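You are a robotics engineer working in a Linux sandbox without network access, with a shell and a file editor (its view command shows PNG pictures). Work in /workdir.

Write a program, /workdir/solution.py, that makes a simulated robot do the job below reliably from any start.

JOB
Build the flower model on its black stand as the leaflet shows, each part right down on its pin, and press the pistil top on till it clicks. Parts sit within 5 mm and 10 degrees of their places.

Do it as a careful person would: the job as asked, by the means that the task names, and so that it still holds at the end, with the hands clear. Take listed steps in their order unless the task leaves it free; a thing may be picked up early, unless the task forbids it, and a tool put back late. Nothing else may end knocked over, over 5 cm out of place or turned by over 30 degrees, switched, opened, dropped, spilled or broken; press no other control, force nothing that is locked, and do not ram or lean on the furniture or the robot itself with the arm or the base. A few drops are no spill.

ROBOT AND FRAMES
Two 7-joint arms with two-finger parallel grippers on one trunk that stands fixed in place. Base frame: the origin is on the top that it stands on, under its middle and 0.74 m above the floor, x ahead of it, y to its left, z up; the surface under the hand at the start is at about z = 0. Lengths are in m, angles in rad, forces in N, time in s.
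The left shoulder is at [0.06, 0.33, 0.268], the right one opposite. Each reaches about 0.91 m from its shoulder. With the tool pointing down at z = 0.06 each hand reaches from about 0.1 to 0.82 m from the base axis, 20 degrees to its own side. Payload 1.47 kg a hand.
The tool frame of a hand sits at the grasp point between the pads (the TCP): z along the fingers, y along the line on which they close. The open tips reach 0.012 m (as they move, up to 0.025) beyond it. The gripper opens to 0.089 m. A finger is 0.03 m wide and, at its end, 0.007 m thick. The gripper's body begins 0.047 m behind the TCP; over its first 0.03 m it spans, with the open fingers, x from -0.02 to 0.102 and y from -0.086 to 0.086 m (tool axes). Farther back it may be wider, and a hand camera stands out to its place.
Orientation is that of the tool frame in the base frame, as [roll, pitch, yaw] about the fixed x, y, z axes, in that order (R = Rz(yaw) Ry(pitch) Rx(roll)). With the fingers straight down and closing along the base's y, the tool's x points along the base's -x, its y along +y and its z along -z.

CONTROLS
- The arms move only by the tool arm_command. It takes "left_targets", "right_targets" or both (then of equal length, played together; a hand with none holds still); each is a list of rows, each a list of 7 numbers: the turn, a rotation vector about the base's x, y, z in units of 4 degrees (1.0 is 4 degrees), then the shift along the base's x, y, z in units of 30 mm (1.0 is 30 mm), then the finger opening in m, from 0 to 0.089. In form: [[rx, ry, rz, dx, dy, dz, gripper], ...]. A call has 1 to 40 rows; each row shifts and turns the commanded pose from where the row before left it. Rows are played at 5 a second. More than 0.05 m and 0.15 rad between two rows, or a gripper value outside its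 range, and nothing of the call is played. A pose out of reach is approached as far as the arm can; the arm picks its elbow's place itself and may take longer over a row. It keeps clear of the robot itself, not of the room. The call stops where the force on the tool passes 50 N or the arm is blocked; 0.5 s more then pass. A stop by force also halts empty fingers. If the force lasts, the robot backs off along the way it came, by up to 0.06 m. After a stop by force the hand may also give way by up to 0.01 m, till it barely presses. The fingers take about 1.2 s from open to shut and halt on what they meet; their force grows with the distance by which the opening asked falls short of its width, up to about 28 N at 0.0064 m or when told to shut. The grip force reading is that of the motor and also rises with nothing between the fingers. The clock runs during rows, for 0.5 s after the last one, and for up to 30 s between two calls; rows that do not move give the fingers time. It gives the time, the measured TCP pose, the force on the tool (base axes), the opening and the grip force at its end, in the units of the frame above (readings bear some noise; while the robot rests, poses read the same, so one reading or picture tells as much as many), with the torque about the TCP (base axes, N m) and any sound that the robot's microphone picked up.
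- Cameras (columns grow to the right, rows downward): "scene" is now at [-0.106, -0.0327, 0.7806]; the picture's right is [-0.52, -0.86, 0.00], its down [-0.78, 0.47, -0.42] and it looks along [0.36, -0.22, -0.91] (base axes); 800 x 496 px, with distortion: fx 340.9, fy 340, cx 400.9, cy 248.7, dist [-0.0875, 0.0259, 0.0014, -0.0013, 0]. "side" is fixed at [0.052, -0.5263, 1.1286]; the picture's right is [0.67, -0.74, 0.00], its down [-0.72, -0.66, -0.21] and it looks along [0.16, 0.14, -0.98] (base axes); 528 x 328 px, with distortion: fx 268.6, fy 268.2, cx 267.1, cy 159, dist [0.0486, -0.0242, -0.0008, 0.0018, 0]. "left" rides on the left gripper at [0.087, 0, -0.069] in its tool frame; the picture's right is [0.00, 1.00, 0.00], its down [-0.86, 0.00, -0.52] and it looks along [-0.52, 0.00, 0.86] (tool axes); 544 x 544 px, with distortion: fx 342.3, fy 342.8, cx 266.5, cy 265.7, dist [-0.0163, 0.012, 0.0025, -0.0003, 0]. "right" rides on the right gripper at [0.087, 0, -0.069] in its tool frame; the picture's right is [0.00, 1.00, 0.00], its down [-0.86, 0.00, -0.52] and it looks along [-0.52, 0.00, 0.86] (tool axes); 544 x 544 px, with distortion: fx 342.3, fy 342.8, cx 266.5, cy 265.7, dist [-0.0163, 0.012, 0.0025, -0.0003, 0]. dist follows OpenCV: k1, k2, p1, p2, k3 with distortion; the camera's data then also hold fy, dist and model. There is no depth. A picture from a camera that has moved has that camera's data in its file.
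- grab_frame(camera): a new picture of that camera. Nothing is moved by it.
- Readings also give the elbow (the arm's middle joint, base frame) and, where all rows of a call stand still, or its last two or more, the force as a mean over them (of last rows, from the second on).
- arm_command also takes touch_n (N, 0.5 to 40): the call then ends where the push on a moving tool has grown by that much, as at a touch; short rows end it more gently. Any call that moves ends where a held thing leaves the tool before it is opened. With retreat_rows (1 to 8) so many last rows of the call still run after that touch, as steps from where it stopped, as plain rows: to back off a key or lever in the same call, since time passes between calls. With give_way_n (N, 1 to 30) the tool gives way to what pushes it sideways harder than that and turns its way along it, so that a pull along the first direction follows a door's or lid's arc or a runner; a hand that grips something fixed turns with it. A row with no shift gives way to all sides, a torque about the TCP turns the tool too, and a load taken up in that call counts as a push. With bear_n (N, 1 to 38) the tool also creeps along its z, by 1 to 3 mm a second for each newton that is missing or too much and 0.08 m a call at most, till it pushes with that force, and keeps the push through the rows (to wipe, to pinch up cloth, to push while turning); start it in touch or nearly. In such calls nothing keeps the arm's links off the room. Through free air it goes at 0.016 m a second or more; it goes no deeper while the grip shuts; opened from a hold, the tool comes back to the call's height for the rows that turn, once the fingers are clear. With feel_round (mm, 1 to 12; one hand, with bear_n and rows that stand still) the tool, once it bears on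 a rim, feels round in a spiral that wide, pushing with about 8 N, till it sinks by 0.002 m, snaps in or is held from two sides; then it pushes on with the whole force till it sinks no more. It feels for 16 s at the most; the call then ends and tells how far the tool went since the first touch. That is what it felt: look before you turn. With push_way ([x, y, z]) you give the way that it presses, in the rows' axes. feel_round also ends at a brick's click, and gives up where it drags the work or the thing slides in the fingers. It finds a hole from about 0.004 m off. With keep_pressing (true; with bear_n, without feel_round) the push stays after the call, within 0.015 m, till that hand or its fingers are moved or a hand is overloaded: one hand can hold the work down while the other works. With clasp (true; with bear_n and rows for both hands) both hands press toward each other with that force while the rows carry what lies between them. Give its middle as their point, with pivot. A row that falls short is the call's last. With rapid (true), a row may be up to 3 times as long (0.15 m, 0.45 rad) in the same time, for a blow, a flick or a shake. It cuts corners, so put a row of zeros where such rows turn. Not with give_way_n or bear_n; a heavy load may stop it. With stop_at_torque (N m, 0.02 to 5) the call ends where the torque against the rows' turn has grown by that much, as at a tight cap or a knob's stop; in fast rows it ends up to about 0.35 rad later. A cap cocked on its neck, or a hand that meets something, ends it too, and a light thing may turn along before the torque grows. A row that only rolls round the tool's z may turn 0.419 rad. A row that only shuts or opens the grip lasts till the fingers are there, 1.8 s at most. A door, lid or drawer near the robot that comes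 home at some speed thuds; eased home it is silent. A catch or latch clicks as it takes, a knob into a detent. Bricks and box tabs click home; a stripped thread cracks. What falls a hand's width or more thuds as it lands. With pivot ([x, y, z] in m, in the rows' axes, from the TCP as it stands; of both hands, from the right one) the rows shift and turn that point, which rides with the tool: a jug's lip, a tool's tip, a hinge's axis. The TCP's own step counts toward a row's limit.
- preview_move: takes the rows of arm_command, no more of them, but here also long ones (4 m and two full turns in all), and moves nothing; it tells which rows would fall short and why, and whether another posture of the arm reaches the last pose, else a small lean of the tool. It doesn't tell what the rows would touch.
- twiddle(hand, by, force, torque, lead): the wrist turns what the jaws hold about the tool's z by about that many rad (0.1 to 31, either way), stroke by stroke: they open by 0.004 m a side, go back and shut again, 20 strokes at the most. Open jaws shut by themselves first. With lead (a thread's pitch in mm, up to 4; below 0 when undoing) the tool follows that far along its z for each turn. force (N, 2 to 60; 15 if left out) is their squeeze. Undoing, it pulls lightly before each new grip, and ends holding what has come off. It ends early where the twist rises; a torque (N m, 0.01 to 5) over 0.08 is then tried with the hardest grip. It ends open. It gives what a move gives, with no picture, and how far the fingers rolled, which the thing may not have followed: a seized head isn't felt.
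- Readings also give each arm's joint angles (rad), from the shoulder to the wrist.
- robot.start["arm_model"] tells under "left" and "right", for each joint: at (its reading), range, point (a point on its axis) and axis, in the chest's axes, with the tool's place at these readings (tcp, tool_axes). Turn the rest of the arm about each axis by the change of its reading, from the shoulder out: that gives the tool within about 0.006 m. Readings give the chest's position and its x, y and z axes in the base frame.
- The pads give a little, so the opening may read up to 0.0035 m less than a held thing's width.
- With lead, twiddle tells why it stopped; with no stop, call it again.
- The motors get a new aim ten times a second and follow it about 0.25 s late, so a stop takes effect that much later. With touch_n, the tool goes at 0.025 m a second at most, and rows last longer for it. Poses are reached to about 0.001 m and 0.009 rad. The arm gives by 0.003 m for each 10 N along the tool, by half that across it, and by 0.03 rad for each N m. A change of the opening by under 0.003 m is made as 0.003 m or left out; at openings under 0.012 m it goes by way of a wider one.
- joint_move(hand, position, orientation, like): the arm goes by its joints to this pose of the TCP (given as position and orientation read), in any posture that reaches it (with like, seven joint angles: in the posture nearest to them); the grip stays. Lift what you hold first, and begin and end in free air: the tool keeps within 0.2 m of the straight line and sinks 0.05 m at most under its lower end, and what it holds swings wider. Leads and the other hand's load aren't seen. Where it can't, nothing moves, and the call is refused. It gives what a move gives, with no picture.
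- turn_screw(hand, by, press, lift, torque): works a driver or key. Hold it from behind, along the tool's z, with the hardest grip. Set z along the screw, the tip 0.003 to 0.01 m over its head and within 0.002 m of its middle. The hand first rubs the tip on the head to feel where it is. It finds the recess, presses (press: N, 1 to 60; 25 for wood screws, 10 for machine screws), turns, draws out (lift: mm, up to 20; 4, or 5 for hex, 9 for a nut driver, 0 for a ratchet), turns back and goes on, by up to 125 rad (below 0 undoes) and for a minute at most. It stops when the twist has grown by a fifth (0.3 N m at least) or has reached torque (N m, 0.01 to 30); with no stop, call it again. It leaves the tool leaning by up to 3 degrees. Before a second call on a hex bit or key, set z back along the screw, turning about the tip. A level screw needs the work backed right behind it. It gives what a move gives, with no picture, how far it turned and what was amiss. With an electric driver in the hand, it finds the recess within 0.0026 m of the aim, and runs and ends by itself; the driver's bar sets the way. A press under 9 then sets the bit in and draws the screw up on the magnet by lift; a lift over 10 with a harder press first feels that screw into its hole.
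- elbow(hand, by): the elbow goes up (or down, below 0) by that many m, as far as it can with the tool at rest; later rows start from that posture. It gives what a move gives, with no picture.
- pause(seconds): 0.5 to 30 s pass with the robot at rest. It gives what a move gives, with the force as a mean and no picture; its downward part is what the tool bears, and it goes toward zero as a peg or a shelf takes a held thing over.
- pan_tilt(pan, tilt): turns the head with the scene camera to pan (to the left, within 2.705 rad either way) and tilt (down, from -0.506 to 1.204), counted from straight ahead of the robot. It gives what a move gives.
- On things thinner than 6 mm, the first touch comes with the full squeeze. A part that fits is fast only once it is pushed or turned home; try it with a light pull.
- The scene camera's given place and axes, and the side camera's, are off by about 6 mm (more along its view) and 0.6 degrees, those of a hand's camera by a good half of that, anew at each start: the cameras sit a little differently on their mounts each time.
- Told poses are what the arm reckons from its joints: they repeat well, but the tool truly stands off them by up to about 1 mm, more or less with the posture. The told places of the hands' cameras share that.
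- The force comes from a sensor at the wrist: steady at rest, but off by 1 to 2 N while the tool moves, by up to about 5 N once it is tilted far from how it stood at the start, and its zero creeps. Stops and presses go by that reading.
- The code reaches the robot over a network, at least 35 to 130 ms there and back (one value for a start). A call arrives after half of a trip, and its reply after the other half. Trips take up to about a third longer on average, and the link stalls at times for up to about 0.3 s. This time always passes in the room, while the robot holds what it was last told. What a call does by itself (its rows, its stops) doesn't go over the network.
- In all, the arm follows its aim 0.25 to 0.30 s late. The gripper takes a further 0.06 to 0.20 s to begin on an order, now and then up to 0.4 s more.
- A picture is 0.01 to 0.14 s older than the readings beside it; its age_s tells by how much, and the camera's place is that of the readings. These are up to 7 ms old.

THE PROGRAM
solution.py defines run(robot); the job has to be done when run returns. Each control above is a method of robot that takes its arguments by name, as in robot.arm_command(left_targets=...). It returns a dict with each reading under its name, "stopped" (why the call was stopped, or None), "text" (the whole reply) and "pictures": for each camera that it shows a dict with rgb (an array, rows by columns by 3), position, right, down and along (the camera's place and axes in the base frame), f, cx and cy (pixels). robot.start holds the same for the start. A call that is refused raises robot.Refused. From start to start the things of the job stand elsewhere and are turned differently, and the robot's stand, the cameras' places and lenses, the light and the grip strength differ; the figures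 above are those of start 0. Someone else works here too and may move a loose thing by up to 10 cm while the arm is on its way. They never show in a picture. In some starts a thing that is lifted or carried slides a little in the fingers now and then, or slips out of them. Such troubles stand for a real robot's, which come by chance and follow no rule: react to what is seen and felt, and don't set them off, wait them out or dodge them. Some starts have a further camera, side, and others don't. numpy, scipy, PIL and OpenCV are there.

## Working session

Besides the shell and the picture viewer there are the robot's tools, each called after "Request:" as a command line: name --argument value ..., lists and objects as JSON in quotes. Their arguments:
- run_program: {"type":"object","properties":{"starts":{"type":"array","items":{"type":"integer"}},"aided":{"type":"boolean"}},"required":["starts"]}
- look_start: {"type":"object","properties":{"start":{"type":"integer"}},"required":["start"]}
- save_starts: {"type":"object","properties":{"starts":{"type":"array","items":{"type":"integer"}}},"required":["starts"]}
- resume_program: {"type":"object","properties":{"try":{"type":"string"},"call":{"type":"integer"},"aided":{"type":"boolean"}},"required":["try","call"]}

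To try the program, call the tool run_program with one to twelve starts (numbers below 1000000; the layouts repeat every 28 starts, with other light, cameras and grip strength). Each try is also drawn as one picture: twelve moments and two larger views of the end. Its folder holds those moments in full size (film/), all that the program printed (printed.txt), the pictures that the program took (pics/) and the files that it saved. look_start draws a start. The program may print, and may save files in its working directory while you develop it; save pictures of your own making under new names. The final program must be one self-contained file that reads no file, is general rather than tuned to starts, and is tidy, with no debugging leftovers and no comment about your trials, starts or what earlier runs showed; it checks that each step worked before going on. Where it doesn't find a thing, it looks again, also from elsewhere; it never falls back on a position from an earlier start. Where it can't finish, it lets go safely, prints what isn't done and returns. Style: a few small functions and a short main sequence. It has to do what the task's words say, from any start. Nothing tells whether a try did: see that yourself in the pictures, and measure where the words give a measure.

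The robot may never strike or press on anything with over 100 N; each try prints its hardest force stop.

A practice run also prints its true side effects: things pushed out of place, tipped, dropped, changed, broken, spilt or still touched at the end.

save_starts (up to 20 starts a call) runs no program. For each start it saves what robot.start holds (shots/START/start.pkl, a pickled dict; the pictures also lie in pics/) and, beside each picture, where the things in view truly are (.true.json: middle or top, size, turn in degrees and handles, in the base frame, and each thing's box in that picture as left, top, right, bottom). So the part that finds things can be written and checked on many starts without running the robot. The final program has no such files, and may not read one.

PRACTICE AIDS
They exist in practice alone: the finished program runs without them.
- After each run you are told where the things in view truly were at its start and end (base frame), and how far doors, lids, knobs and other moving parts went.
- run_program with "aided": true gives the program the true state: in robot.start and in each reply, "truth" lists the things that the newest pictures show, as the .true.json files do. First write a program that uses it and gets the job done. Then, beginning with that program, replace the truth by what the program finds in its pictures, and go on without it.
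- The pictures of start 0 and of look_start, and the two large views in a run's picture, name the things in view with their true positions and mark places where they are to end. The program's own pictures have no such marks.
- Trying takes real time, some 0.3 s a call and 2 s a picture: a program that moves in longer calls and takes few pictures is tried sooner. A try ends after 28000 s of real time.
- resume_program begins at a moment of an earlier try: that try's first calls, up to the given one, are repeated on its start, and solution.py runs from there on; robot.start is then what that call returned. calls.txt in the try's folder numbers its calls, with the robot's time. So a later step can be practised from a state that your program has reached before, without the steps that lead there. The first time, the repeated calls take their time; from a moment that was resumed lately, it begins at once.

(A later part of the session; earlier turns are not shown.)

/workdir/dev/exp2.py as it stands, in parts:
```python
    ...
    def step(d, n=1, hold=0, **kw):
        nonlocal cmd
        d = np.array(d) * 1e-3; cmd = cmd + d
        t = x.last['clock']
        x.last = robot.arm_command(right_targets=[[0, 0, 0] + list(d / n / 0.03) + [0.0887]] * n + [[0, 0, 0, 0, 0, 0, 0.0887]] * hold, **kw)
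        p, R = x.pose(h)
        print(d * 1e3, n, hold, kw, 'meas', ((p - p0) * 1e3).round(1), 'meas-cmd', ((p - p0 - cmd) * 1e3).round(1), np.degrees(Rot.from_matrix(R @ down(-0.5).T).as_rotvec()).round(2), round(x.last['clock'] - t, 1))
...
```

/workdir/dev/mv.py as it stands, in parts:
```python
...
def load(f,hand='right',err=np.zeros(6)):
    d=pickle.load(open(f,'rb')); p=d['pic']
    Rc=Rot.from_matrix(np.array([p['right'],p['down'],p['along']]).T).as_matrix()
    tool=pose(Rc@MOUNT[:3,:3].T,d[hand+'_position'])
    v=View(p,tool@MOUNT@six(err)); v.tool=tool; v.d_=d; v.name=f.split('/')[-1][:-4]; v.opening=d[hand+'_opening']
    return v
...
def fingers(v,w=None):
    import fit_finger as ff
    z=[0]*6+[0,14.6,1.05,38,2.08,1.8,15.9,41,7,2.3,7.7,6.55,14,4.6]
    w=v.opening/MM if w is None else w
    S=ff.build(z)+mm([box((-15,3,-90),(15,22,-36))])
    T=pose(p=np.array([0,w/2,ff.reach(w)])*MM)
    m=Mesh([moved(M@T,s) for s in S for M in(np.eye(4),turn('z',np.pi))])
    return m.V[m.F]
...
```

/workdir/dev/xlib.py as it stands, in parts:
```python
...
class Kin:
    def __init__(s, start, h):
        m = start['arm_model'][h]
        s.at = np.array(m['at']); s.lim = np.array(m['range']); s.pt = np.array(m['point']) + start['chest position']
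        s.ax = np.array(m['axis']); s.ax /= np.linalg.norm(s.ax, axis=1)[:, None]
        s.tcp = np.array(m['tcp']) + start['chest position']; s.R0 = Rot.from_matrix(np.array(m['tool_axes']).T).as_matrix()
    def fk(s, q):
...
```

View /workdir/runs/007_start12/film.png

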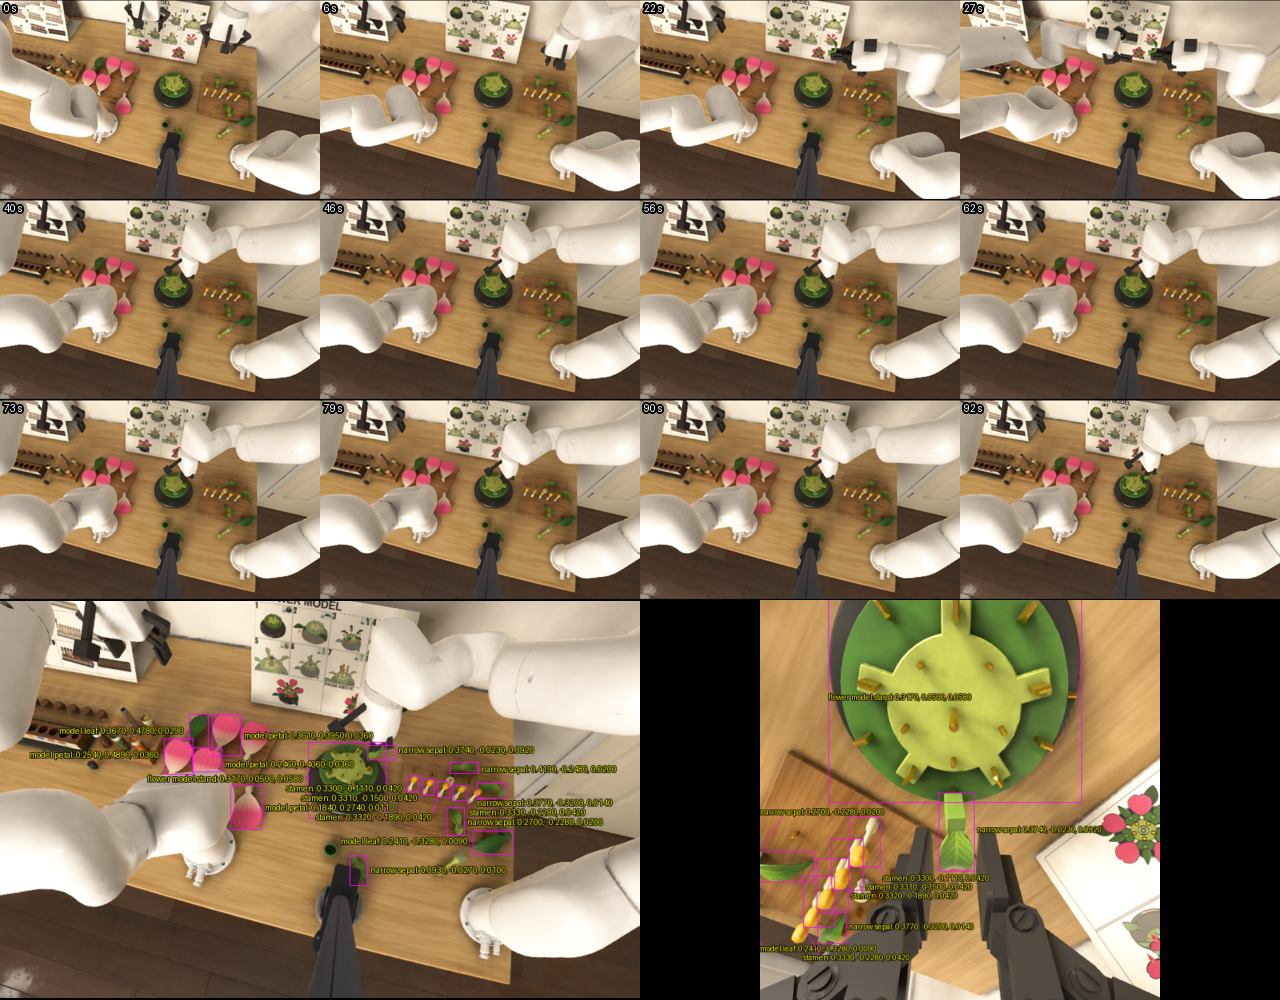

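```bash
mkdir -p /workdir/src && cd /workdir && cat > src/a_geometry.py <<'E'
"""Builds the flower model on its stand.

The hand cameras are calibrated on the robot's own fingers. Stand and parts are found by fitting
their shapes to the pictures. Each part is taken with a grasp that also fits its place, set on its
pin by sight and touch, pressed home and checked. Lengths are in m, the shape tables in mm.
"""
import cv2
import numpy as np
from scipy.interpolate import CubicSpline
from scipy.spatial import cKDTree
from scipy.spatial.transform import Rotation

MM = 1e-3
DEG = np.pi / 180
inv = np.linalg.inv


class Trouble(Exception):
    """A step did not work out."""


# ---------------------------------------------------------------- poses

def pose(R=None, p=(0, 0, 0)):
    T = np.eye(4)
    T[:3, 3] = p
    if R is not None:
        T[:3, :3] = R
    return T


def shift(x=0.0, y=0.0, z=0.0):
    return pose(p=(x, y, z))


def turn(axis, angle):
    return pose(Rotation.from_euler(axis, angle).as_matrix())


def twist(step):
    """The pose of a shift and a rotation vector."""
    return pose(Rotation.from_rotvec(step[3:6]).as_matrix(), step[:3])


def untwist(T):
    return np.r_[T[:3, 3], Rotation.from_matrix(T[:3, :3]).as_rotvec()]


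def apply(T, points):
    """Points moved by a pose or by each of a stack of poses."""
    return np.asarray(points) @ np.swapaxes(T[..., :3, :3], -1, -2) + T[..., None, :3, 3]


def norm(v):
    return np.linalg.norm(v, axis=-1)


def unit(v):
    return v / (norm(v)[..., None] + 1e-15)


def grid(*axes):
    return np.stack(np.meshgrid(*axes, indexing="ij"), -1).reshape(-1, len(axes))


def pointing_down(heading, lean=0.0):
    """Tool pointing down, its camera looking toward `heading`, the fingers leant that way."""
    return turn("z", heading) @ turn("y", np.pi - lean)
E
cat > src/d_arm.py <<'E'


# ---------------------------------------------------------------- arms

def spin(axis, angles):
    K = np.cross(np.eye(3), axis)
    a = angles[..., None, None]
    return np.eye(3) + np.sin(a) * K + (1 - np.cos(a)) * (K @ K)


def turned(R, v):
    return (R @ v[..., None])[..., 0]


def angle_about(axis, u, v):
    return np.arctan2(np.cross(u, v) @ axis, (u * v).sum(-1) - (u @ axis) * (v @ axis))


def two_angles(first, second, u, v, branch):
    """Turns about two square axes that take u to v; NaN where there are none."""
    a, b = v @ first, u @ second
    with np.errstate(invalid="ignore"):
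        c = branch * np.sqrt((u * u).sum(-1) - a * a - b * b)
    mid = a[..., None] * first + b[..., None] * second + c[..., None] * np.cross(first, second)
    return angle_about(first, mid, v), angle_about(second, u, mid)


class Chain:
    """Kinematics of one arm."""

    def __init__(self, start, hand):
        model, chest = start["arm_model"][hand], np.array(start["chest position"])
        self.at, self.limits = np.array(model["at"]), np.array(model["range"])
        self.points, self.axes = model["point"] + chest, unit(np.array(model["axis"]))
        axes = Rotation.from_matrix(np.transpose(model["tool_axes"])).as_matrix()
        self.tool = pose(axes, model["tcp"] + chest)
        self.shoulder = self.points[0]

    def forward(self, q):
        """Tool poses, and each joint's point and axis, for a stack of postures."""
        R, t, points, axes = np.eye(3), np.zeros(q.shape[:-1] + (3,)), [], []
        for i in range(7):
            points.append(R @ self.points[i] + t)
            R = R @ spin(self.axes[i], q[..., i] - self.at[i])
            t = points[-1] - R @ self.points[i]
            axes.append(R @ self.axes[i])
        T = np.zeros(q.shape[:-1] + (4, 4))
        T[..., :3, :3], T[..., :3, 3], T[..., 3, 3] = R, t, 1
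        return T @ self.tool, np.stack(points, -2), np.stack(axes, -2)

    def inverse(self, T, samples=48):
        """Postures for a stack of tool poses, by last joint and branch; NaN where none is."""
        w, (shoulder, _, _, elbow, wrist, _, flange) = self.axes, self.points
        d7 = np.linspace(*self.limits[6] * 0.94, samples)[:, None, None] - self.at[6]
        G = (T @ inv(self.tool))[:, None, None, None]
        R = G[..., :3, :3] @ spin(w[6], -d7)
        centre = G[..., :3, :3] @ flange + G[..., :3, 3] + R @ (wrist - flange)
        reach, fore, upper = shoulder - centre, wrist - elbow, shoulder - elbow
        bend = angle_about(w[3], fore, upper)
        with np.errstate(invalid="ignore"):
            inner = np.arccos((fore @ fore + upper @ upper - norm(reach) ** 2)
                              / (2 * norm(fore) * norm(upper)))
        d4 = bend - np.sign(bend) * inner
        d5, d6 = two_angles(w[4], w[5], turned(np.swapaxes(R, -1, -2), reach),
                            spin(w[3], -d4) @ upper - fore, np.array([[1], [-1]]))
        R = R @ spin(w[5], -d6) @ spin(w[4], -d5) @ spin(w[3], -d4)
        d1, d2 = two_angles(w[0], w[1], w[2], R @ w[2], np.array([1, -1]))
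        d3 = angle_about(w[2], w[1], spin(w[1], -d2) @ spin(w[0], -d1) @ R @ w[1])
        q = np.stack(np.broadcast_arrays(d1, d2, d3, d4, d5, d6, d7), -1) + self.at
        middle = self.limits.mean(1)
        q = (q - middle + np.pi) % (2 * np.pi) - np.pi + middle
        return q.reshape(len(T), -1, 7)

    def slack(self, q):
        """How far a posture is from its nearest joint limit or from a stretched elbow."""
        ends = np.minimum(q - self.limits[:, 0], self.limits[:, 1] - q).min(-1)
        return np.minimum(ends, q[..., 3] - 0.55)
E
cat > dev/t2.py <<'E'
import pickle,time
exec(open('src/a_geometry.py').read()+open('src/d_arm.py').read())
np.set_printoptions(suppress=True,precision=2,linewidth=150)
s=pickle.load(open('shots/12/start.pkl','rb'))
for h in('left','right'):
    c=Chain(s,h); sg=1 if h=='left' else -1
    Ts=np.array([shift(0.06+r,0.33*sg,0.04)@pointing_down(y) for r in(0.11,0.13,0.16,0.2,0.3,0.7) for y in(0,)])
    t=time.time();q=c.inverse(Ts);print(time.time()-t,q.shape)
    T,P,A=c.forward(q); ok=c.slack(q)>0.1
    print(np.nanmax(np.abs(T-Ts[:,None])),ok.sum(1))
    for i in range(len(Ts)):
        k=np.nonzero(ok[i])[0]
        if len(k)==0: continue
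        d=norm(P[i,k,4]-c.shoulder); j=k[np.argmax(d+0.3*P[i,k,3,2])]; print(i,q[i,j],P[i,j,3],P[i,j,4])
Ts=np.repeat(Ts,50,0);t=time.time();q=c.inverse(Ts);print(time.time()-t,q.shape)
E
python dev/t2.py
```

```text
0.002445220947265625 (6, 192, 7)
9.001210767584089e-05 [28 36 48 44 60 16]
0 [ 0.41 -0.29 -0.29  2.99  2.95 -0.45  0.31] [0.03 0.36 0.56] [0.24 0.31 0.29]
1 [ 0.51 -0.23 -0.39  2.92  2.94 -0.44  0.31] [0.05 0.36 0.56] [0.26 0.31 0.29]
2 [ 0.8  -0.15 -0.7   2.82  2.92 -0.44  0.31] [0.08 0.36 0.56] [0.29 0.31 0.29]
3 [-1.44  0.11  1.53  2.68  2.9  -0.46  0.31] [0.12 0.36 0.56] [0.33 0.31 0.29]
4 [-0.44  0.3   0.53  2.32  2.86 -0.57  0.31] [0.19 0.36 0.53] [0.43 0.31 0.29]
5 [-2.8  -1.2   2.38  0.91  0.74  1.25  2.87] [0.34 0.27 0.34] [0.69 0.31 0.29]
0.001981973648071289 (6, 192, 7)
0.00012968193423693042 [28 36 48 44 60 16]
0 [ 0.41 -0.29 -0.29  2.99  2.95 -0.45  0.31] [ 0.03 -0.36  0.56] [ 0.24 -0.31  0.29]
1 [ 0.51 -0.23 -0.39  2.92  2.94 -0.44  0.31] [ 0.05 -0.36  0.56] [ 0.26 -0.31  0.29]
2 [ 0.8  -0.15 -0.7   2.82  2.92 -0.44  0.31] [ 0.08 -0.36  0.56] [ 0.29 -0.31  0.29]
3 [ 1.71 -0.11 -1.62  2.68  2.9  -0.47  0.31] [ 0.12 -0.36  0.56] [ 0.33 -0.31  0.29]
4 [-0.44  0.3   0.53  2.32  2.86 -0.57  0.31] [ 0.19 -0.36  0.53] [ 0.43 -0.31  0.29]
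5 [ 0.34  1.2  -0.76  0.91  0.74  1.25  2.87] [ 0.34 -0.27  0.34] [ 0.69 -0.31  0.29]
0.06506013870239258 (300, 192, 7)
```

```bash
cd /workdir && cat > dev/t3.py <<'E'
import sys,glob; sys.path.insert(0,'/workdir/dev')
from mv import *
np.set_printoptions(suppress=True,precision=2,linewidth=150)
for pat in('runs/004_start12/stand_0[0-9].pkl','runs/006_start7/leaf_0*.pkl','runs/007_start12/try_0*.pkl'):
    print(pat)
    for f in sorted(glob.glob(pat)):
        v=load(f); d=v.d_; R=Rot.from_euler('xyz',d['right_orientation']).as_matrix()
        print((np.array(d['pic']['position'])-v.T[:3,3])*1e3, np.degrees(Rot.from_matrix(R@v.tool[:3,:3].T).as_rotvec()), d['right_position'], d['pic'].get('age_s'))
print({k:v for k,v in d['pic'].items() if k!='rgb'}, [k for k in d])
E
python dev/t3.py
```

```text
runs/004_start12/stand_0[0-9].pkl
[ 1.19 -0.92 -0.97] [ 0.09  0.01 -0.08] [0.3564, 0.0506, 0.1806] 0.042
[ 0.85 -1.22 -1.3 ] [ 0.05 -0.08 -0.02] [0.3182, 0.0899, 0.1815] 0.051
[ 0.88 -0.89 -0.44] [ 0.03 -0.07 -0.12] [0.2798, 0.0511, 0.1807] 0.052
[ 0.95 -1.16 -0.52] [ 0.08 -0.03 -0.05] [0.3174, 0.0125, 0.1812] 0.03
[ 0.72 -0.97 -0.72] [ 0.05 -0.03 -0.02] [0.3016, 0.0508, 0.1871] 0.032
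[ 0.88 -0.65 -0.77] [ 0.04 -0.05  0.02] [0.3184, 0.0349, 0.187] 0.025
[ 1.13 -0.86 -0.39] [ 0.09 -0.03 -0.05] [0.3296, 0.0399, 0.1877] 0.04
[ 0.75 -1.17 -0.58] [ 0.06 -0.09 -0.11] [0.3342, 0.0508, 0.1871] 0.039
[ 1.15 -1.21 -0.74] [ 0.11 -0.07 -0.03] [0.3182, 0.0678, 0.1867] 0.04
runs/006_start7/leaf_0*.pkl
[-1.49 -0.63 -0.92] [ 0.09  0.07 -0.03] [0.3225, -0.6331, 0.0948] 0.047
[-1.67 -0.63 -0.88] [0.12 0.06 0.04] [0.2824, -0.6322, 0.1054] 0.026
[-1.96 -0.35 -0.91] [ 0.03  0.02 -0.01] [0.2842, -0.6339, 0.1058] 0.045
[-1.82 -0.49 -0.77] [ 0.09 -0.02  0.  ] [0.285, -0.633, 0.105] 0.028
[-1.76 -0.59 -1.01] [0.11 0.03 0.03] [0.2845, -0.6316, 0.105] 0.054
[-1.88 -0.43 -0.96] [ 0.08 -0.01  0.04] [0.2509, -0.6669, 0.1099] 0.039
[-1.51  0.   -1.32] [0.03 0.   0.06] [0.2838, -0.6921, 0.1024] 0.023
[-2.06 -0.73 -0.86] [ 0.05  0.04 -0.01] [0.2517, -0.5992, 0.1106] 0.041
[-1.6  -0.57 -0.69] [0.07 0.04 0.02] [0.2843, -0.5737, 0.1024] 0.043
[-2.23 -0.18 -1.2 ] [0.03 0.08 0.1 ] [0.3195, -0.6642, 0.1103] 0.052
runs/007_start12/try_0*.pkl
[ 1.04 -0.76 -0.46] [ 0.09 -0.05 -0.02] [0.3513, 0.0076, 0.1063] 0.034
[ 1.18 -1.   -0.37] [ 0.13 -0.04 -0.11] [0.3499, 0.0067, 0.1196] 0.031
[ 1.37 -0.65 -0.34] [ 0.09 -0.    0.01] [0.3495, 0.0058, 0.1194] 0.038
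[ 1.26 -0.88 -0.78] [ 0.09  0.03 -0.08] [0.3515, 0.0073, 0.1192] 0.046
[ 1.33 -0.84 -0.71] [ 0.12 -0.02 -0.04] [0.3512, 0.0084, 0.1209] 0.048
[ 1.03 -0.63 -0.4 ] [ 0.07 -0.03 -0.1 ] [0.3523, 0.0095, 0.1233] 0.039
[ 1.03 -1.01 -0.68] [ 0.07  0.03 -0.04] [0.3537, 0.01, 0.1233] 0.026
{'position': array([0.3 , 0.08, 0.19]), 'right': array([ 0.79,  0.61, -0.  ]), 'down': array([ 0.52, -0.68,  0.52]), 'along': array([ 0.32, -0.41, -0.86]), 'f': 342.3, 'cx': 266.5, 'cy': 265.7, 'fy': 342.8, 'dist': array([-0.02,  0.01,  0.  , -0.  ,  0.  ]), 'model': 'radial', 'age_s': 0.026} ['stopped', 'text', 'clock', 'left_position', 'left_orientation', 'left_ft_force', 'left_wrist_torque', 'left_opening', 'left_grip_force', 'left_joint angles', 'left_elbow', 'right_position', 'right_orientation', 'right_ft_force', 'right_wrist_torque', 'right_opening', 'right_grip_force', 'right_joint angles', 'right_elbow', "right joints allow a turn about the tool's z of", 'chest position', 'chest axes', 'head pan, tilt', 'stopped in row 4 (right hand)', 'taken', 'pic']
```

```bash
cd /workdir && python - <<'E'
s=open('src/d_arm.py').read()
a=s.index("class Chain:"); b=s.index("    def inverse(")
s=s[:a]+'''class Chain:
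    """Kinematics of one arm, with balls that cover its links."""

    def __init__(self, start, hand):
        model, chest = start["arm_model"][hand], np.array(start["chest position"])
        self.at, self.limits = np.array(model["at"]), np.array(model["range"])
        self.points, self.axes = model["point"] + chest, unit(np.array(model["axis"]))
        axes = Rotation.from_matrix(np.transpose(model["tool_axes"])).as_matrix()
        self.tool = pose(axes, model["tcp"] + chest)
        self.shoulder, _, top, elbow, wrist = self.points[:5]
        w, up = self.axes, unit(top - self.shoulder)
        back = w[4] * np.sign(w[4] @ (elbow - wrist))
        balls = [(0, self.shoulder + side * 0.05 * w[1], 0.058) for side in (-1, 1)]
        balls += [(1, self.shoulder + 0.1 * up + side * 0.04 * w[1], 0.052) for side in (-1, 1)]
        balls += [(1, self.shoulder + 0.18 * up, 0.058), (2, self.shoulder + 0.25 * up, 0.055)]
        balls += [(2, elbow + side * 0.045 * w[3], 0.056) for side in (-1, 1)]
        balls += [(3, (wrist + 0.2 * back + elbow) / 2, 0.07), (3, wrist + 0.18 * back, 0.055)]
        balls += [(4, wrist + 0.09 * back, 0.06)]
        balls += [(4, wrist + side * 0.035 * w[5], 0.05) for side in (-1, 1)]
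        balls += [(6, apply(self.tool, [ball[:3]])[0], ball[3]) for ball in HAND_BALLS]
        self.links, self.centres, self.radii = (np.array(column) for column in zip(*balls))

    def frames(self, q):
        """How far each link has moved from the model's posture, for a stack of postures."""
        frames = np.zeros(q.shape + (4, 4))
        for i in range(7):
            R = spin(self.axes[i], q[..., i] - self.at[i])
            step = frames[..., i, :, :]
            step[..., :3, :3], step[..., :3, 3], step[..., 3, 3] = R, self.points[i] - R @ self.points[i], 1
            if i:
                frames[..., i, :, :] = frames[..., i - 1, :, :] @ step
        return frames

    def forward(self, q):
        """Tool poses and ball centres for a stack of postures."""
        frames = self.frames(q)
        links = frames[..., self.links, :3, :]
        return frames[..., 6, :, :] @ self.tool, turned(links[..., :3], self.centres) + links[..., 3]

'''+s[b:]
s=s.replace('''def spin(axis''','''HAND_BALLS = MM * np.array([
    (0, 0, -240, 50), (0, 0, -185, 45), (0, -18, -135, 44), (0, 18, -135, 44), (4, -28, -80, 38),
    (4, 28, -80, 38), (95, 0, -81, 24), (62, 0, -110, 18), (-40, 0, -105, 26), (0, -62, -58, 28),
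    (0, 62, -58, 28), (0, -36, -12, 28), (0, 36, -12, 28), (0, 0, 5, 28)])
WRIST_BALL, HAND_BALL = 11, 15
TRUNK_BALLS = np.array([(0, 0, z, 0.05) for z in np.arange(0.0, 0.7, 0.05)] + [(-0.06, 0, 0.76, 0.13)])
WALL = 0.64


def spin(axis''',1)
s+='''

class Arm:
    """One arm: its readings, its commanded pose and its safe ways through the room."""

    def __init__(self, robot, hand, readings):
        self.robot, self.hand, self.readings = robot, hand, readings
        self.chain = Chain(robot.start, hand)
        self.column = np.array([(*self.chain.shoulder[:2], z, 0.054) for z in (0.02, 0.08, 0.14, 0.2)])
        self.aim, self.asked, self.mount = self.tool, WIDE, MOUNT
        self.other, self.load = None, np.zeros((0, 3))

    def read(self, name):
        return np.array(self.readings[f"{self.hand}_{name}"])

    @property
    def posture(self):
        return self.read("joint angles")

    @property
    def tool(self):
        return pose(Rotation.from_euler("xyz", self.read("orientation")).as_matrix(), self.read("position"))

    def call(self, control, **arguments):
        try:
            reply = getattr(self.robot, control)(**arguments)
        except self.robot.Refused as refusal:
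            raise Trouble(f"the {self.hand} arm refused a move: {refusal}") from None
        self.readings.update(reply)
        return reply

    def move(self, T, opening=None, stride=0.03, **options):
        """Goes straight to a tool pose. Tells whether it got there without a stop."""
        self.asked = self.asked if opening is None else float(np.clip(opening, 0, WIDE))
        way = T[:3, 3] - self.aim[:3, 3]
        swing = Rotation.from_matrix(T[:3, :3] @ self.aim[:3, :3].T).as_rotvec()
        count = int(np.clip(np.ceil(max(norm(way) / stride, norm(swing) / 0.12)), 1, 40))
        row = [*(swing / count / (4 * DEG)).tolist(), *(way / count / 0.03).tolist(), self.asked]
        stopped = self.call("arm_command", **{f"{self.hand}_targets": [row] * count}, **options)["stopped"]
        if stopped:
            share = np.clip((self.tool - self.aim)[:3, 3] @ way / (way @ way + 1e-12), 0, 1)
            T = pose(Rotation.from_rotvec(share * swing).as_matrix() @ self.aim[:3, :3],
                     self.aim[:3, 3] + share * way)
        astray = norm((self.tool - T)[:3, 3]) > 0.006
        self.aim = self.tool if astray else T
        return not (stopped or astray)

    def grip(self, opening):
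        self.move(self.aim, opening)
        return float(self.read("opening"))

    def balls(self):
        """Centres and radii of the whole arm as it stands."""
        return np.vstack([np.c_[self.chain.forward(self.posture)[1], self.chain.radii], self.column])

    def clearance(self, q, room, with_hand=True):
        """The least gap of each posture to the room, the other arm and the robot itself."""
        tool, centres = self.chain.forward(q)
        radii = self.chain.radii
        if with_hand and len(self.load):
            centres = np.concatenate([centres, apply(tool, self.load)], -2)
            radii = np.r_[radii, np.full(len(self.load), 0.012)]

        def gaps(mine, balls):
            apart = norm(centres[:, mine, None] - balls[..., None, :, :3])
            return (apart - radii[mine, None] - balls[..., None, :, 3]).min((1, 2))

        outer = slice(4, None if with_hand else HAND_BALL)
        free = np.minimum(room.query(centres[:, outer], distance_upper_bound=0.15)[0],
                          np.minimum(centres[:, outer, 2], WALL - centres[:, outer, 0])) - radii[outer]
        upper = np.concatenate([centres[:, :6], np.broadcast_to(radii[:6, None], (len(q), 6, 1))], -1)
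        return np.min([free.min(1), gaps(outer, np.vstack([TRUNK_BALLS, self.other.balls()])),
                       gaps(slice(WRIST_BALL, outer.stop), self.column) + 0.015,
                       gaps(slice(WRIST_BALL, None), upper) + 0.025], axis=0)

    def postures(self, path, room, near=None):
        """The best posture for the first of some tool poses that also serves the rest, and its cost."""
        q = self.chain.inverse(np.array(path))
        slack = self.chain.slack(q).min(0)
        fit = (slack > 0.08) & (np.abs(np.diff(q, axis=0)).max((0, 2), initial=0) < 1.5)
        if not fit.any():
            return None, np.inf
        q, slack = q[:, fit], slack[fit]
        gap = np.min([self.clearance(each, room, with_hand=not i) for i, each in enumerate(q)], axis=0)
        elbow = self.chain.forward(q[0])[1][:, 6:8].mean(1) - self.chain.shoulder
        travel = np.abs(q[0] - (self.posture if near is None else near)) @ [1, 1, 0.6, 1, 0.8, 0.6, 0.3]
        cost = (0.12 * travel + 3 * np.maximum(0.35 - slack, 0) + 30 * np.maximum(0.035 - gap, 0)
                + 5 * np.maximum(0.24 - elbow[:, 2], 0) + np.where(gap > 0.008, 0, np.inf))
        best = cost.argmin()
        return (q[0, best], cost[best]) if np.isfinite(cost[best]) else (None, np.inf)

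    def route(self, goal, room):
        """Postures between which straight joint moves lead clear from here to the goal."""
        ends = np.array([self.posture, goal])
        margin = min(0.03, self.clearance(ends, room).min() - 0.003)

        def free(a, b):
            steps = np.linspace(a, b, 2 + int(np.abs(b - a).max() / 0.06))
            return self.clearance(steps, room).min() > margin

        random, trees = np.random.default_rng(0), [[[ends[0]]], [[ends[1]]]]
        way = list(ends) if free(*ends) else None
        for _ in range(600):
            if way:
                break
            via = ends[0] + random.random() * (ends[1] - ends[0]) + random.normal(0, 0.5, 7) * random.random()
            if self.chain.slack(via) < 0.1 or self.clearance(via[None], room)[0] < 0.03:
                continue
            nearest = [min(tree, key=lambda branch: norm(branch[-1] - via)) for tree in trees]
            linked = [free(branch[-1], via) for branch in nearest]
            if all(linked):
                way = nearest[0] + [via] + nearest[1][::-1]
            for tree, branch, link in zip(trees, nearest, linked):
                tree += [branch + [via]] * int(link)
        if not way:
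            raise Trouble(f"no free way for the {self.hand} arm")
        short = [0]
        while short[-1] < len(way) - 1:
            short.append(next((i for i in range(len(way) - 1, short[-1] + 1, -1)
                               if free(way[short[-1]], way[i])), short[-1] + 1))
        return [way[i] for i in short]

    def swing(self, start, goal):
        """A straight joint move, in pieces short enough to keep the tool near a line."""
        places = self.chain.forward(np.linspace(start, goal, 15))[0][:, :3, 3]
        off_line = norm(places - np.linspace(places[0], places[-1], 15)).max()
        if off_line > 0.12 or places[:, 2].min() < min(places[0, 2], places[-1, 2]) - 0.025:
            self.swing(start, (start + goal) / 2)
            self.swing((start + goal) / 2, goal)
            return
        T = self.chain.forward(goal)[0]
        self.call("joint_move", hand=self.hand, position=T[:3, 3].tolist(), like=goal.tolist(),
                  orientation=Rotation.from_matrix(T[:3, :3]).as_euler("xyz").tolist())
        self.aim = T if norm((self.tool - T)[:3, 3]) < 0.006 else self.tool
        if self.aim is not T:
            raise Trouble(f"the {self.hand} arm was stopped on its way")

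    def travel(self, goal, room):
        way = self.route(goal, room)
        for start, end in zip(way, way[1:]):
            self.swing(start, end)
'''
open('src/d_arm.py','w').write(s)
E
cat > src/c_vision.py <<'E'


# ---------------------------------------------------------------- cameras

WIDE = 0.0888
MOUNT = shift(0.0867, 0, -0.0692) @ turn("y", -31.109 * DEG) @ turn("z", np.pi / 2)
E
cat > dev/exp3.py <<'E'
import pickle, time
def snap(arm, name):
    r = arm.robot.grab_frame(camera=arm.hand)
    d = {k: v for k, v in arm.readings.items() if k not in ('pictures', 'arm_model', 'text', 'truth')}
    d['pic'] = dict(r['pictures'][arm.hand]); d['hand'] = arm.hand
    pickle.dump(d, open(name + '.pkl', 'wb'))
def aimed(eye, target, heading):
    z = unit(np.array(target, float) - eye); d = np.array([np.cos(heading), np.sin(heading), 0]); y = unit(d - (d @ z) * z)
    return pose(np.c_[np.cross(y, z), y, z], eye) @ inv(MOUNT)
def run(robot):
    np.set_printoptions(suppress=True, precision=2, linewidth=150)
    readings = dict(robot.start)
    L, R = Arm(robot, 'left', readings), Arm(robot, 'right', readings); L.other, R.other = R, L
    room = cKDTree(np.vstack([grid(np.arange(0.2, 0.7, .03), np.arange(-1, 1, .03), [0.12]), grid(np.arange(0.44, 0.7, .03), np.arange(-.7, 1, .03), [0.2, 0.29])]))
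    for a in (L, R):
        T = a.aim.copy(); T[2, 3] = 0.37; a.move(T); T = T.copy(); T[0, 3] = min(T[0, 3], 0.38); a.move(T)
    def park(a):
        s = np.sign(a.chain.shoulder[1])
        q, c = min((a.postures([shift(0.12, s * 0.7, 0.38) @ pointing_down(h)], room) for h in np.arange(0, 6.2, 0.78)), key=lambda t: t[1])
        a.travel(q, room)
    n = 0
    for a, ys in ((R, (-0.9, -0.62, -0.34, -0.08)), (L, (0.62, 0.38, 0.13))):
        park(a.other)
        spots = [(x, y) for y in ys for x in ((0.16, 0.42) if ys.index(y) % 2 else (0.42, 0.16))]
        for x, y in spots:
            if abs(abs(y) - 0.35) < 0.1 and x < 0.2: x = 0.29
            eye = np.array([x, y, 0.45]); t = time.time()
            q, c = min((a.postures([aimed(eye, (x, y, 0), h)], room) for h in np.arange(0, 6.2, 0.52)), key=lambda t: t[1])
            if q is None: print('none', x, y); continue
            t1 = time.time()
            try: a.travel(q, room)
            except Trouble as e: print(e); continue
            print(a.hand, x, y, round(c, 2), q, np.abs(a.posture - q).max().round(2), readings['clock'], round(t1 - t, 2), round(time.time() - t1, 2))
            snap(a, f'survey_{n:02d}'); n += 1
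E
cat > dev/build.sh <<'E'
#!/bin/bash
cd /workdir; cat src/[a-z]_*.py "$@" > solution.py
E
chmod +x dev/build.sh; dev/build.sh dev/exp3.py; python -c "
import sys; sys.path.insert(0,'dev'); import mv, solution as s, numpy as np; print(np.abs(mv.MOUNT-s.MOUNT).max())"
```

```text
8.942857689930861e-07
```

Request:
run_program --starts '[2]'

```text
start 2: the program ran to its end; ended at 56 s after 40 calls; force stops 0; side effects: none; picture: runs/009_start2/film.png
truly, at the start (base frame, m): flower model stand middle [0.315, -0.26, 0.058], turned -90.0 degrees; model leaf middle [0.429, 0.058, 0.019], turned -169.0 degrees; model leaf middle [0.204, -0.618, 0.02], turned -82.0 degrees; narrow sepal middle [0.456, -0.674, 0.01], turned 122.0 degrees; model petal middle [0.307, 0.091, 0.036], turned -1.0 degrees; stamen middle [0.308, -0.453, 0.042], turned -92.0 degrees; narrow sepal middle [0.381, -0.417, 0.016], turned 124.0 degrees; model petal middle [0.305, 0.008, 0.036], turned -1.0 degrees; stamen middle [0.307, -0.492, 0.042], turned -92.0 degrees; narrow sepal middle [0.46, -0.268, 0.01], turned 92.0 degrees; model petal middle [0.303, -0.075, 0.036], turned -1.0 degrees; stamen middle [0.305, -0.531, 0.042], turned -92.0 degrees; narrow sepal middle [0.34, -0.542, 0.02], turned -89.0 degrees; model petal middle [0.119, -0.159, 0.005], turned -101.0 degrees; stamen middle [0.304, -0.57, 0.042], turned -92.0 degrees; narrow sepal middle [0.175, -0.492, 0.01], turned -97.0 degrees
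truly, at the end (base frame, m): flower model stand middle [0.315, -0.26, 0.058], turned -90.0 degrees; model leaf middle [0.429, 0.058, 0.019], turned -169.0 degrees; model leaf middle [0.204, -0.618, 0.02], turned -82.0 degrees; narrow sepal middle [0.456, -0.674, 0.01], turned 122.0 degrees; model petal middle [0.307, 0.091, 0.036], turned -1.0 degrees; stamen middle [0.308, -0.453, 0.042], turned -92.0 degrees; narrow sepal middle [0.381, -0.417, 0.016], turned 124.0 degrees; model petal middle [0.305, 0.008, 0.036], turned -1.0 degrees; stamen middle [0.307, -0.492, 0.042], turned -92.0 degrees; narrow sepal middle [0.46, -0.268, 0.01], turned 92.0 degrees; model petal middle [0.303, -0.075, 0.036], turned -1.0 degrees; stamen middle [0.305, -0.531, 0.042], turned -92.0 degrees; narrow sepal middle [0.34, -0.542, 0.02], turned -89.0 degrees; model petal middle [0.119, -0.159, 0.005], turned -101.0 degrees; stamen middle [0.304, -0.57, 0.042], turned -92.0 degrees; narrow sepal middle [0.175, -0.492, 0.01], turned -97.0 degrees
right 0.42 -0.9 0.24 [-1.5   0.17  0.54  1.74 -0.19  0.72  0.18] 0.08 14.4 0.07 2.14
right 0.16 -0.9 0.13 [-1.55 -0.17  0.19  2.09 -0.13  0.69  0.31] 0.02 16.5 0.05 2.13
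right 0.16 -0.62 0.21 [-1.57 -0.35  0.63  2.02 -0.25  1.71  2.14] 0.04 20.4 0.09 4.21
right 0.42 -0.62 0.3 [-1.21 -0.65  0.55  2.39  0.17  0.81  0.31] 0.03 23.4 0.06 3.62
right 0.42 -0.34 0.2 [-0.44 -0.77  0.61  2.36 -0.09  1.21  1.16] 0.01 27.4 0.09 4.87
right 0.29 -0.34 0.13 [-0.45 -0.6   0.64  2.16 -0.11  1.79  2.14] 0.0 29.5 0.14 1.92
right 0.16 -0.08 0.32 [-0.06 -0.46  0.61  2.06  0.52  1.96 -2.63] 0.01 35.8 0.09 6.05
right 0.42 -0.08 0.24 [-0.16 -0.69  0.44  2.4   0.75  1.07 -1.04] 0.04 38.6 0.06 2.36
left 0.42 0.62 0.13 [ 0.86  0.36 -2.09  1.92  0.83  1.58 -1.89] 0.02 44.1 0.05 2.17
left 0.16 0.62 0.12 [ 0.86  0.37 -2.67  2.05  0.54  1.83 -2.38] 0.06 46.5 0.08 1.51
left 0.29 0.38 0.17 [ 1.63  0.63 -2.63  2.18  0.55  2.01 -2.63] 0.05 48.5 0.1 1.29
left 0.42 0.38 0.09 [ 1.68  0.61 -2.53  2.19  0.82  1.72 -2.02] 0.05 50.1 0.07 1.84
left 0.42 0.13 0.31 [ 2.43  0.88 -2.53  2.37  0.99  1.45 -1.4 ] 0.05 53.1 0.06 2.64
left 0.16 0.13 0.26 [ 2.66  0.87 -2.62  2.28  0.65  2.14 -2.63] 0.04 55.5 0.1 2.9
```

```bash
cd /workdir && cat > dev/pm.py <<'E'
import sys,pickle,cv2,numpy as np
out,cols,sc=sys.argv[1],int(sys.argv[2]),float(sys.argv[3]); ims=[]
for f in sys.argv[4:]:
    im=cv2.resize(pickle.load(open(f,'rb'))['pic']['rgb'][::-1,::-1,::-1],None,fx=sc,fy=sc,interpolation=cv2.INTER_AREA).copy()
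    cv2.putText(im,f.split('/')[-1][:-4],(3,12),0,0.45,(255,0,0),1); ims.append(im)
while len(ims)%cols: ims.append(ims[0]*0)
cv2.imwrite(out,np.vstack([np.hstack(ims[i:i+cols]) for i in range(0,len(ims),cols)]))
E
python dev/pm.py my/a.png 5 0.72 runs/009_start2/survey_*.pkl; ls -la --time-style=full-iso runs/009_start2 | head -30
```

```text
total 13672
drwxr-xr-x  4 agent agent    4096 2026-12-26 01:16:49.763522001 +0000 .
drwxr-xr-x 10 agent agent    4096 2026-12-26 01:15:29.951518635 +0000 ..
-rw-r--r--  1 agent agent     828 1970-01-01 00:00:00.000000000 +0000 calls.txt
drwxr-xr-x  2 agent agent    4096 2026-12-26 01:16:49.739522000 +0000 film
-rw-r--r--  1 agent agent 1452616 1970-01-01 00:00:00.000000000 +0000 film.png
drwxr-xr-x  2 agent agent    4096 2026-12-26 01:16:40.359519549 +0000 pics
-rw-r--r--  1 agent agent    1184 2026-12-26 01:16:39.123521553 +0000 printed.txt
-rw-r--r--  1 agent agent   16510 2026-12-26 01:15:29.960726055 +0000 solution.py
-rw-r--r--  1 agent agent  889690 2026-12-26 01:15:46.140878928 +0000 survey_00.pkl
-rw-r--r--  1 agent agent  889690 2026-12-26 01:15:49.130312197 +0000 survey_01.pkl
-rw-r--r--  1 agent agent  889690 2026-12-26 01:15:54.511807536 +0000 survey_02.pkl
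-rw-r--r--  1 agent agent  889690 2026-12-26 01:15:58.955173524 +0000 survey_03.pkl
-rw-r--r--  1 agent agent  889690 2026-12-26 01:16:04.720215767 +0000 survey_04.pkl
-rw-r--r--  1 agent agent  889690 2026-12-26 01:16:07.547520221 +0000 survey_05.pkl
-rw-r--r--  1 agent agent  889690 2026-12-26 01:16:14.768029104 +0000 survey_06.pkl
-rw-r--r--  1 agent agent  889690 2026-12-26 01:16:17.975068728 +0000 survey_07.pkl
-rw-r--r--  1 agent agent  889689 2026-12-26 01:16:25.125209032 +0000 survey_08.pkl
-rw-r--r--  1 agent agent  889689 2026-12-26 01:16:27.455327819 +0000 survey_09.pkl
-rw-r--r--  1 agent agent  889689 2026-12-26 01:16:29.849270761 +0000 survey_10.pkl
-rw-r--r--  1 agent agent  889689 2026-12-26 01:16:32.580155824 +0000 survey_11.pkl
-rw-r--r--  1 agent agent  889689 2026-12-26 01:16:36.134336336 +0000 survey_12.pkl
-rw-r--r--  1 agent agent  889689 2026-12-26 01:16:40.374332449 +0000 survey_13.pkl
```

View /workdir/my/a.png

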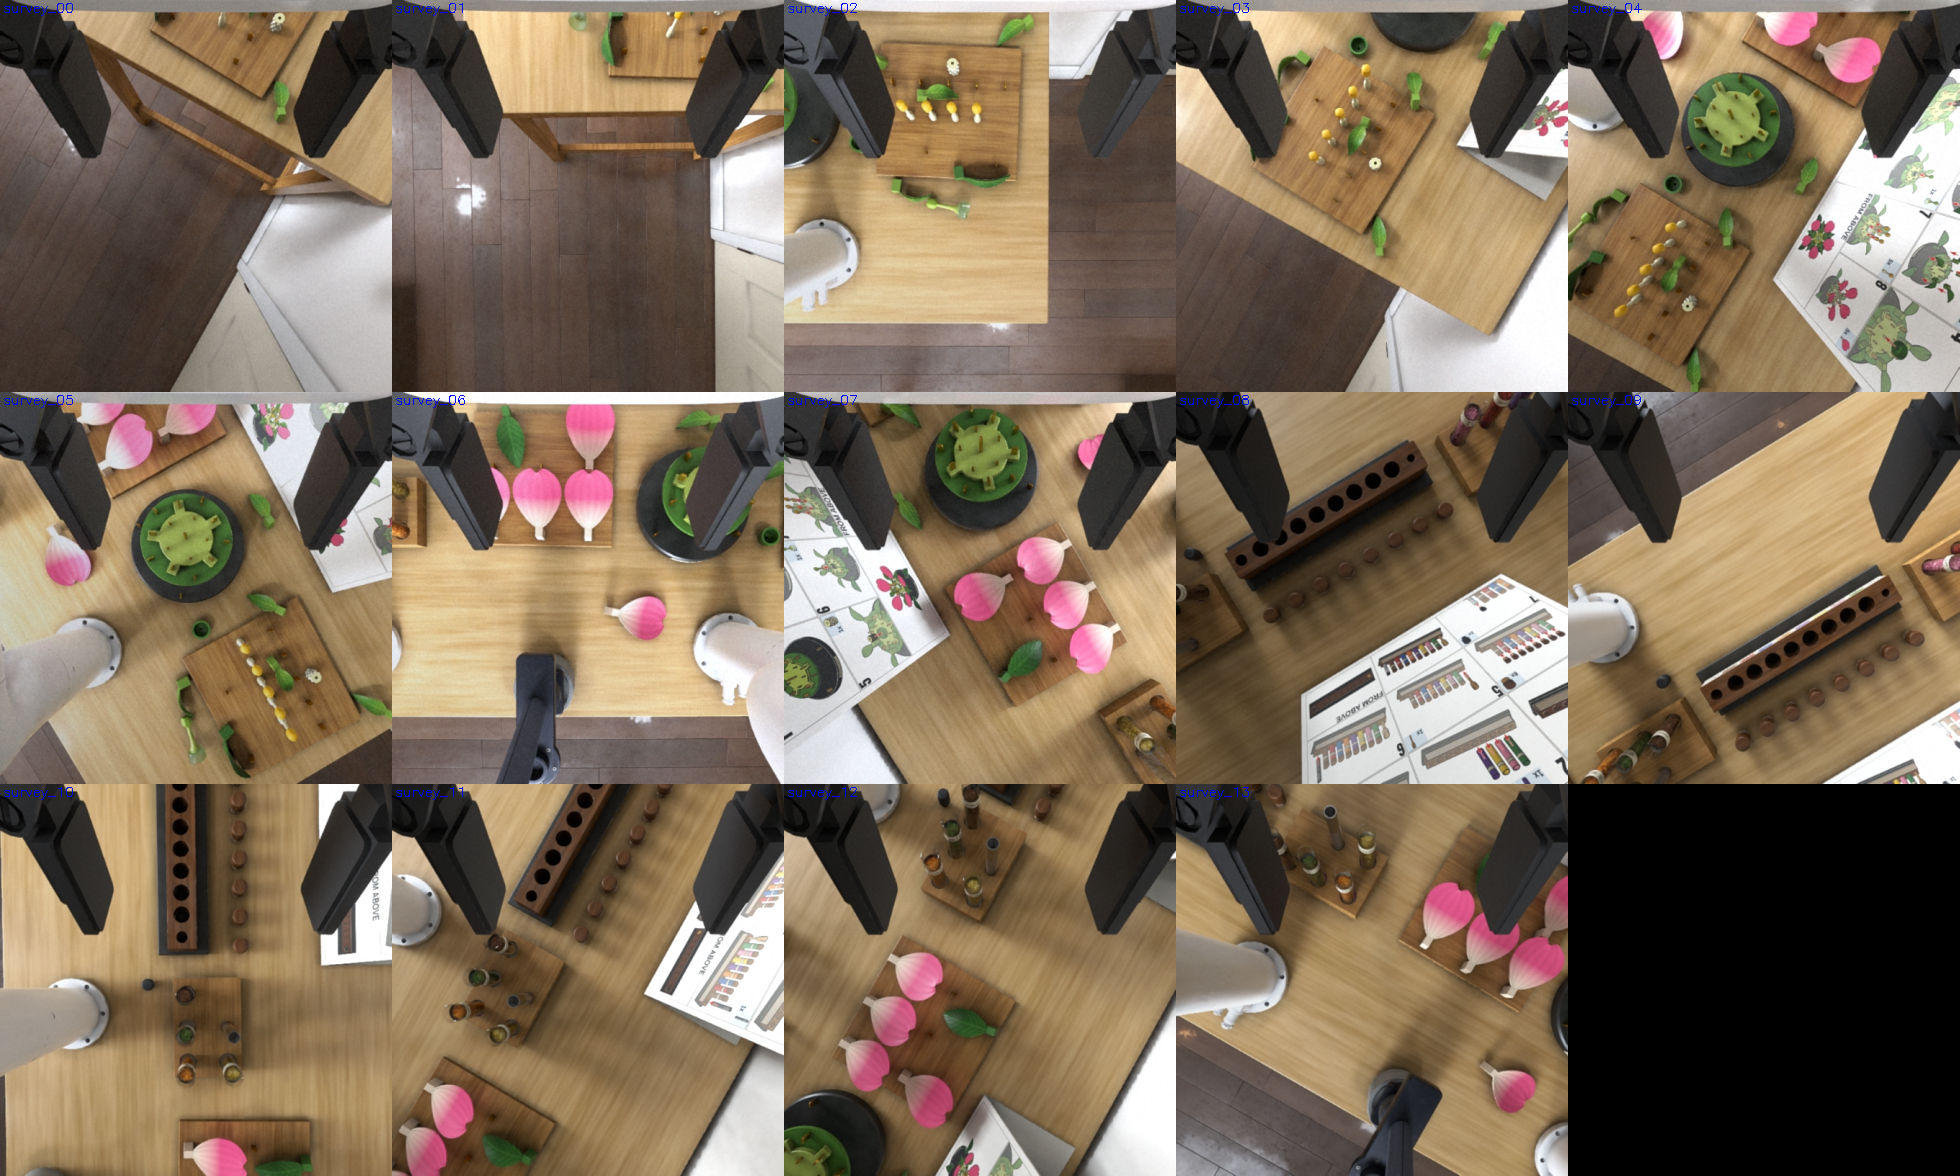

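```bash
cd /workdir && python - <<'E'
s=open('src/d_arm.py').read()
s=s.replace("+ 5 * np.maximum(0.24 - elbow[:, 2], 0) + np.where(gap > 0.008, 0, np.inf))","+ 5 * np.maximum(0.24 - elbow[:, 2], 0) + 0.15 * np.abs(q[0, :, 2])\n                + np.where(gap > 0.008, 0, np.inf))")
open('src/d_arm.py','w').write(s)
s=open('dev/exp3.py').read()
s=s.replace("(-0.9, -0.62, -0.34, -0.08)), (L, (0.62, 0.38, 0.13))","(-0.81, -0.62, -0.43, -0.24)), (L, (-0.05, 0.14, 0.33, 0.52))")
s=s.replace("if abs(abs(y) - 0.35) < 0.1 and x < 0.2: x = 0.29","if abs(abs(y) - 0.33) < 0.11 and x < 0.2: x = 0.25")
s=s.replace("((0.16, 0.42) if ys.index(y) % 2 else (0.42, 0.16))","((0.16, 0.41) if ys.index(y) % 2 else (0.41, 0.16))").replace("0.45]); t","0.41]); t")
s=s.replace("grid(np.arange(0.44, 0.7, .03), np.arange(-.7, 1, .03), [0.2, 0.29])","grid(np.arange(0.46, 0.7, .03), np.arange(-.7, 1, .03), [0.2]), grid(np.arange(0.5, 0.7, .03), np.arange(-.7, 1, .03), [0.29])")
s=s.replace("            print(a.hand, x, y, round(c, 2), q, np.abs(a.posture - q).max().round(2), readings['clock'], round(t1 - t, 2), round(time.time() - t1, 2))\n","")
open('dev/exp3.py','w').write(s)
E
dev/build.sh dev/exp3.py
```

```text
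(no output)
```

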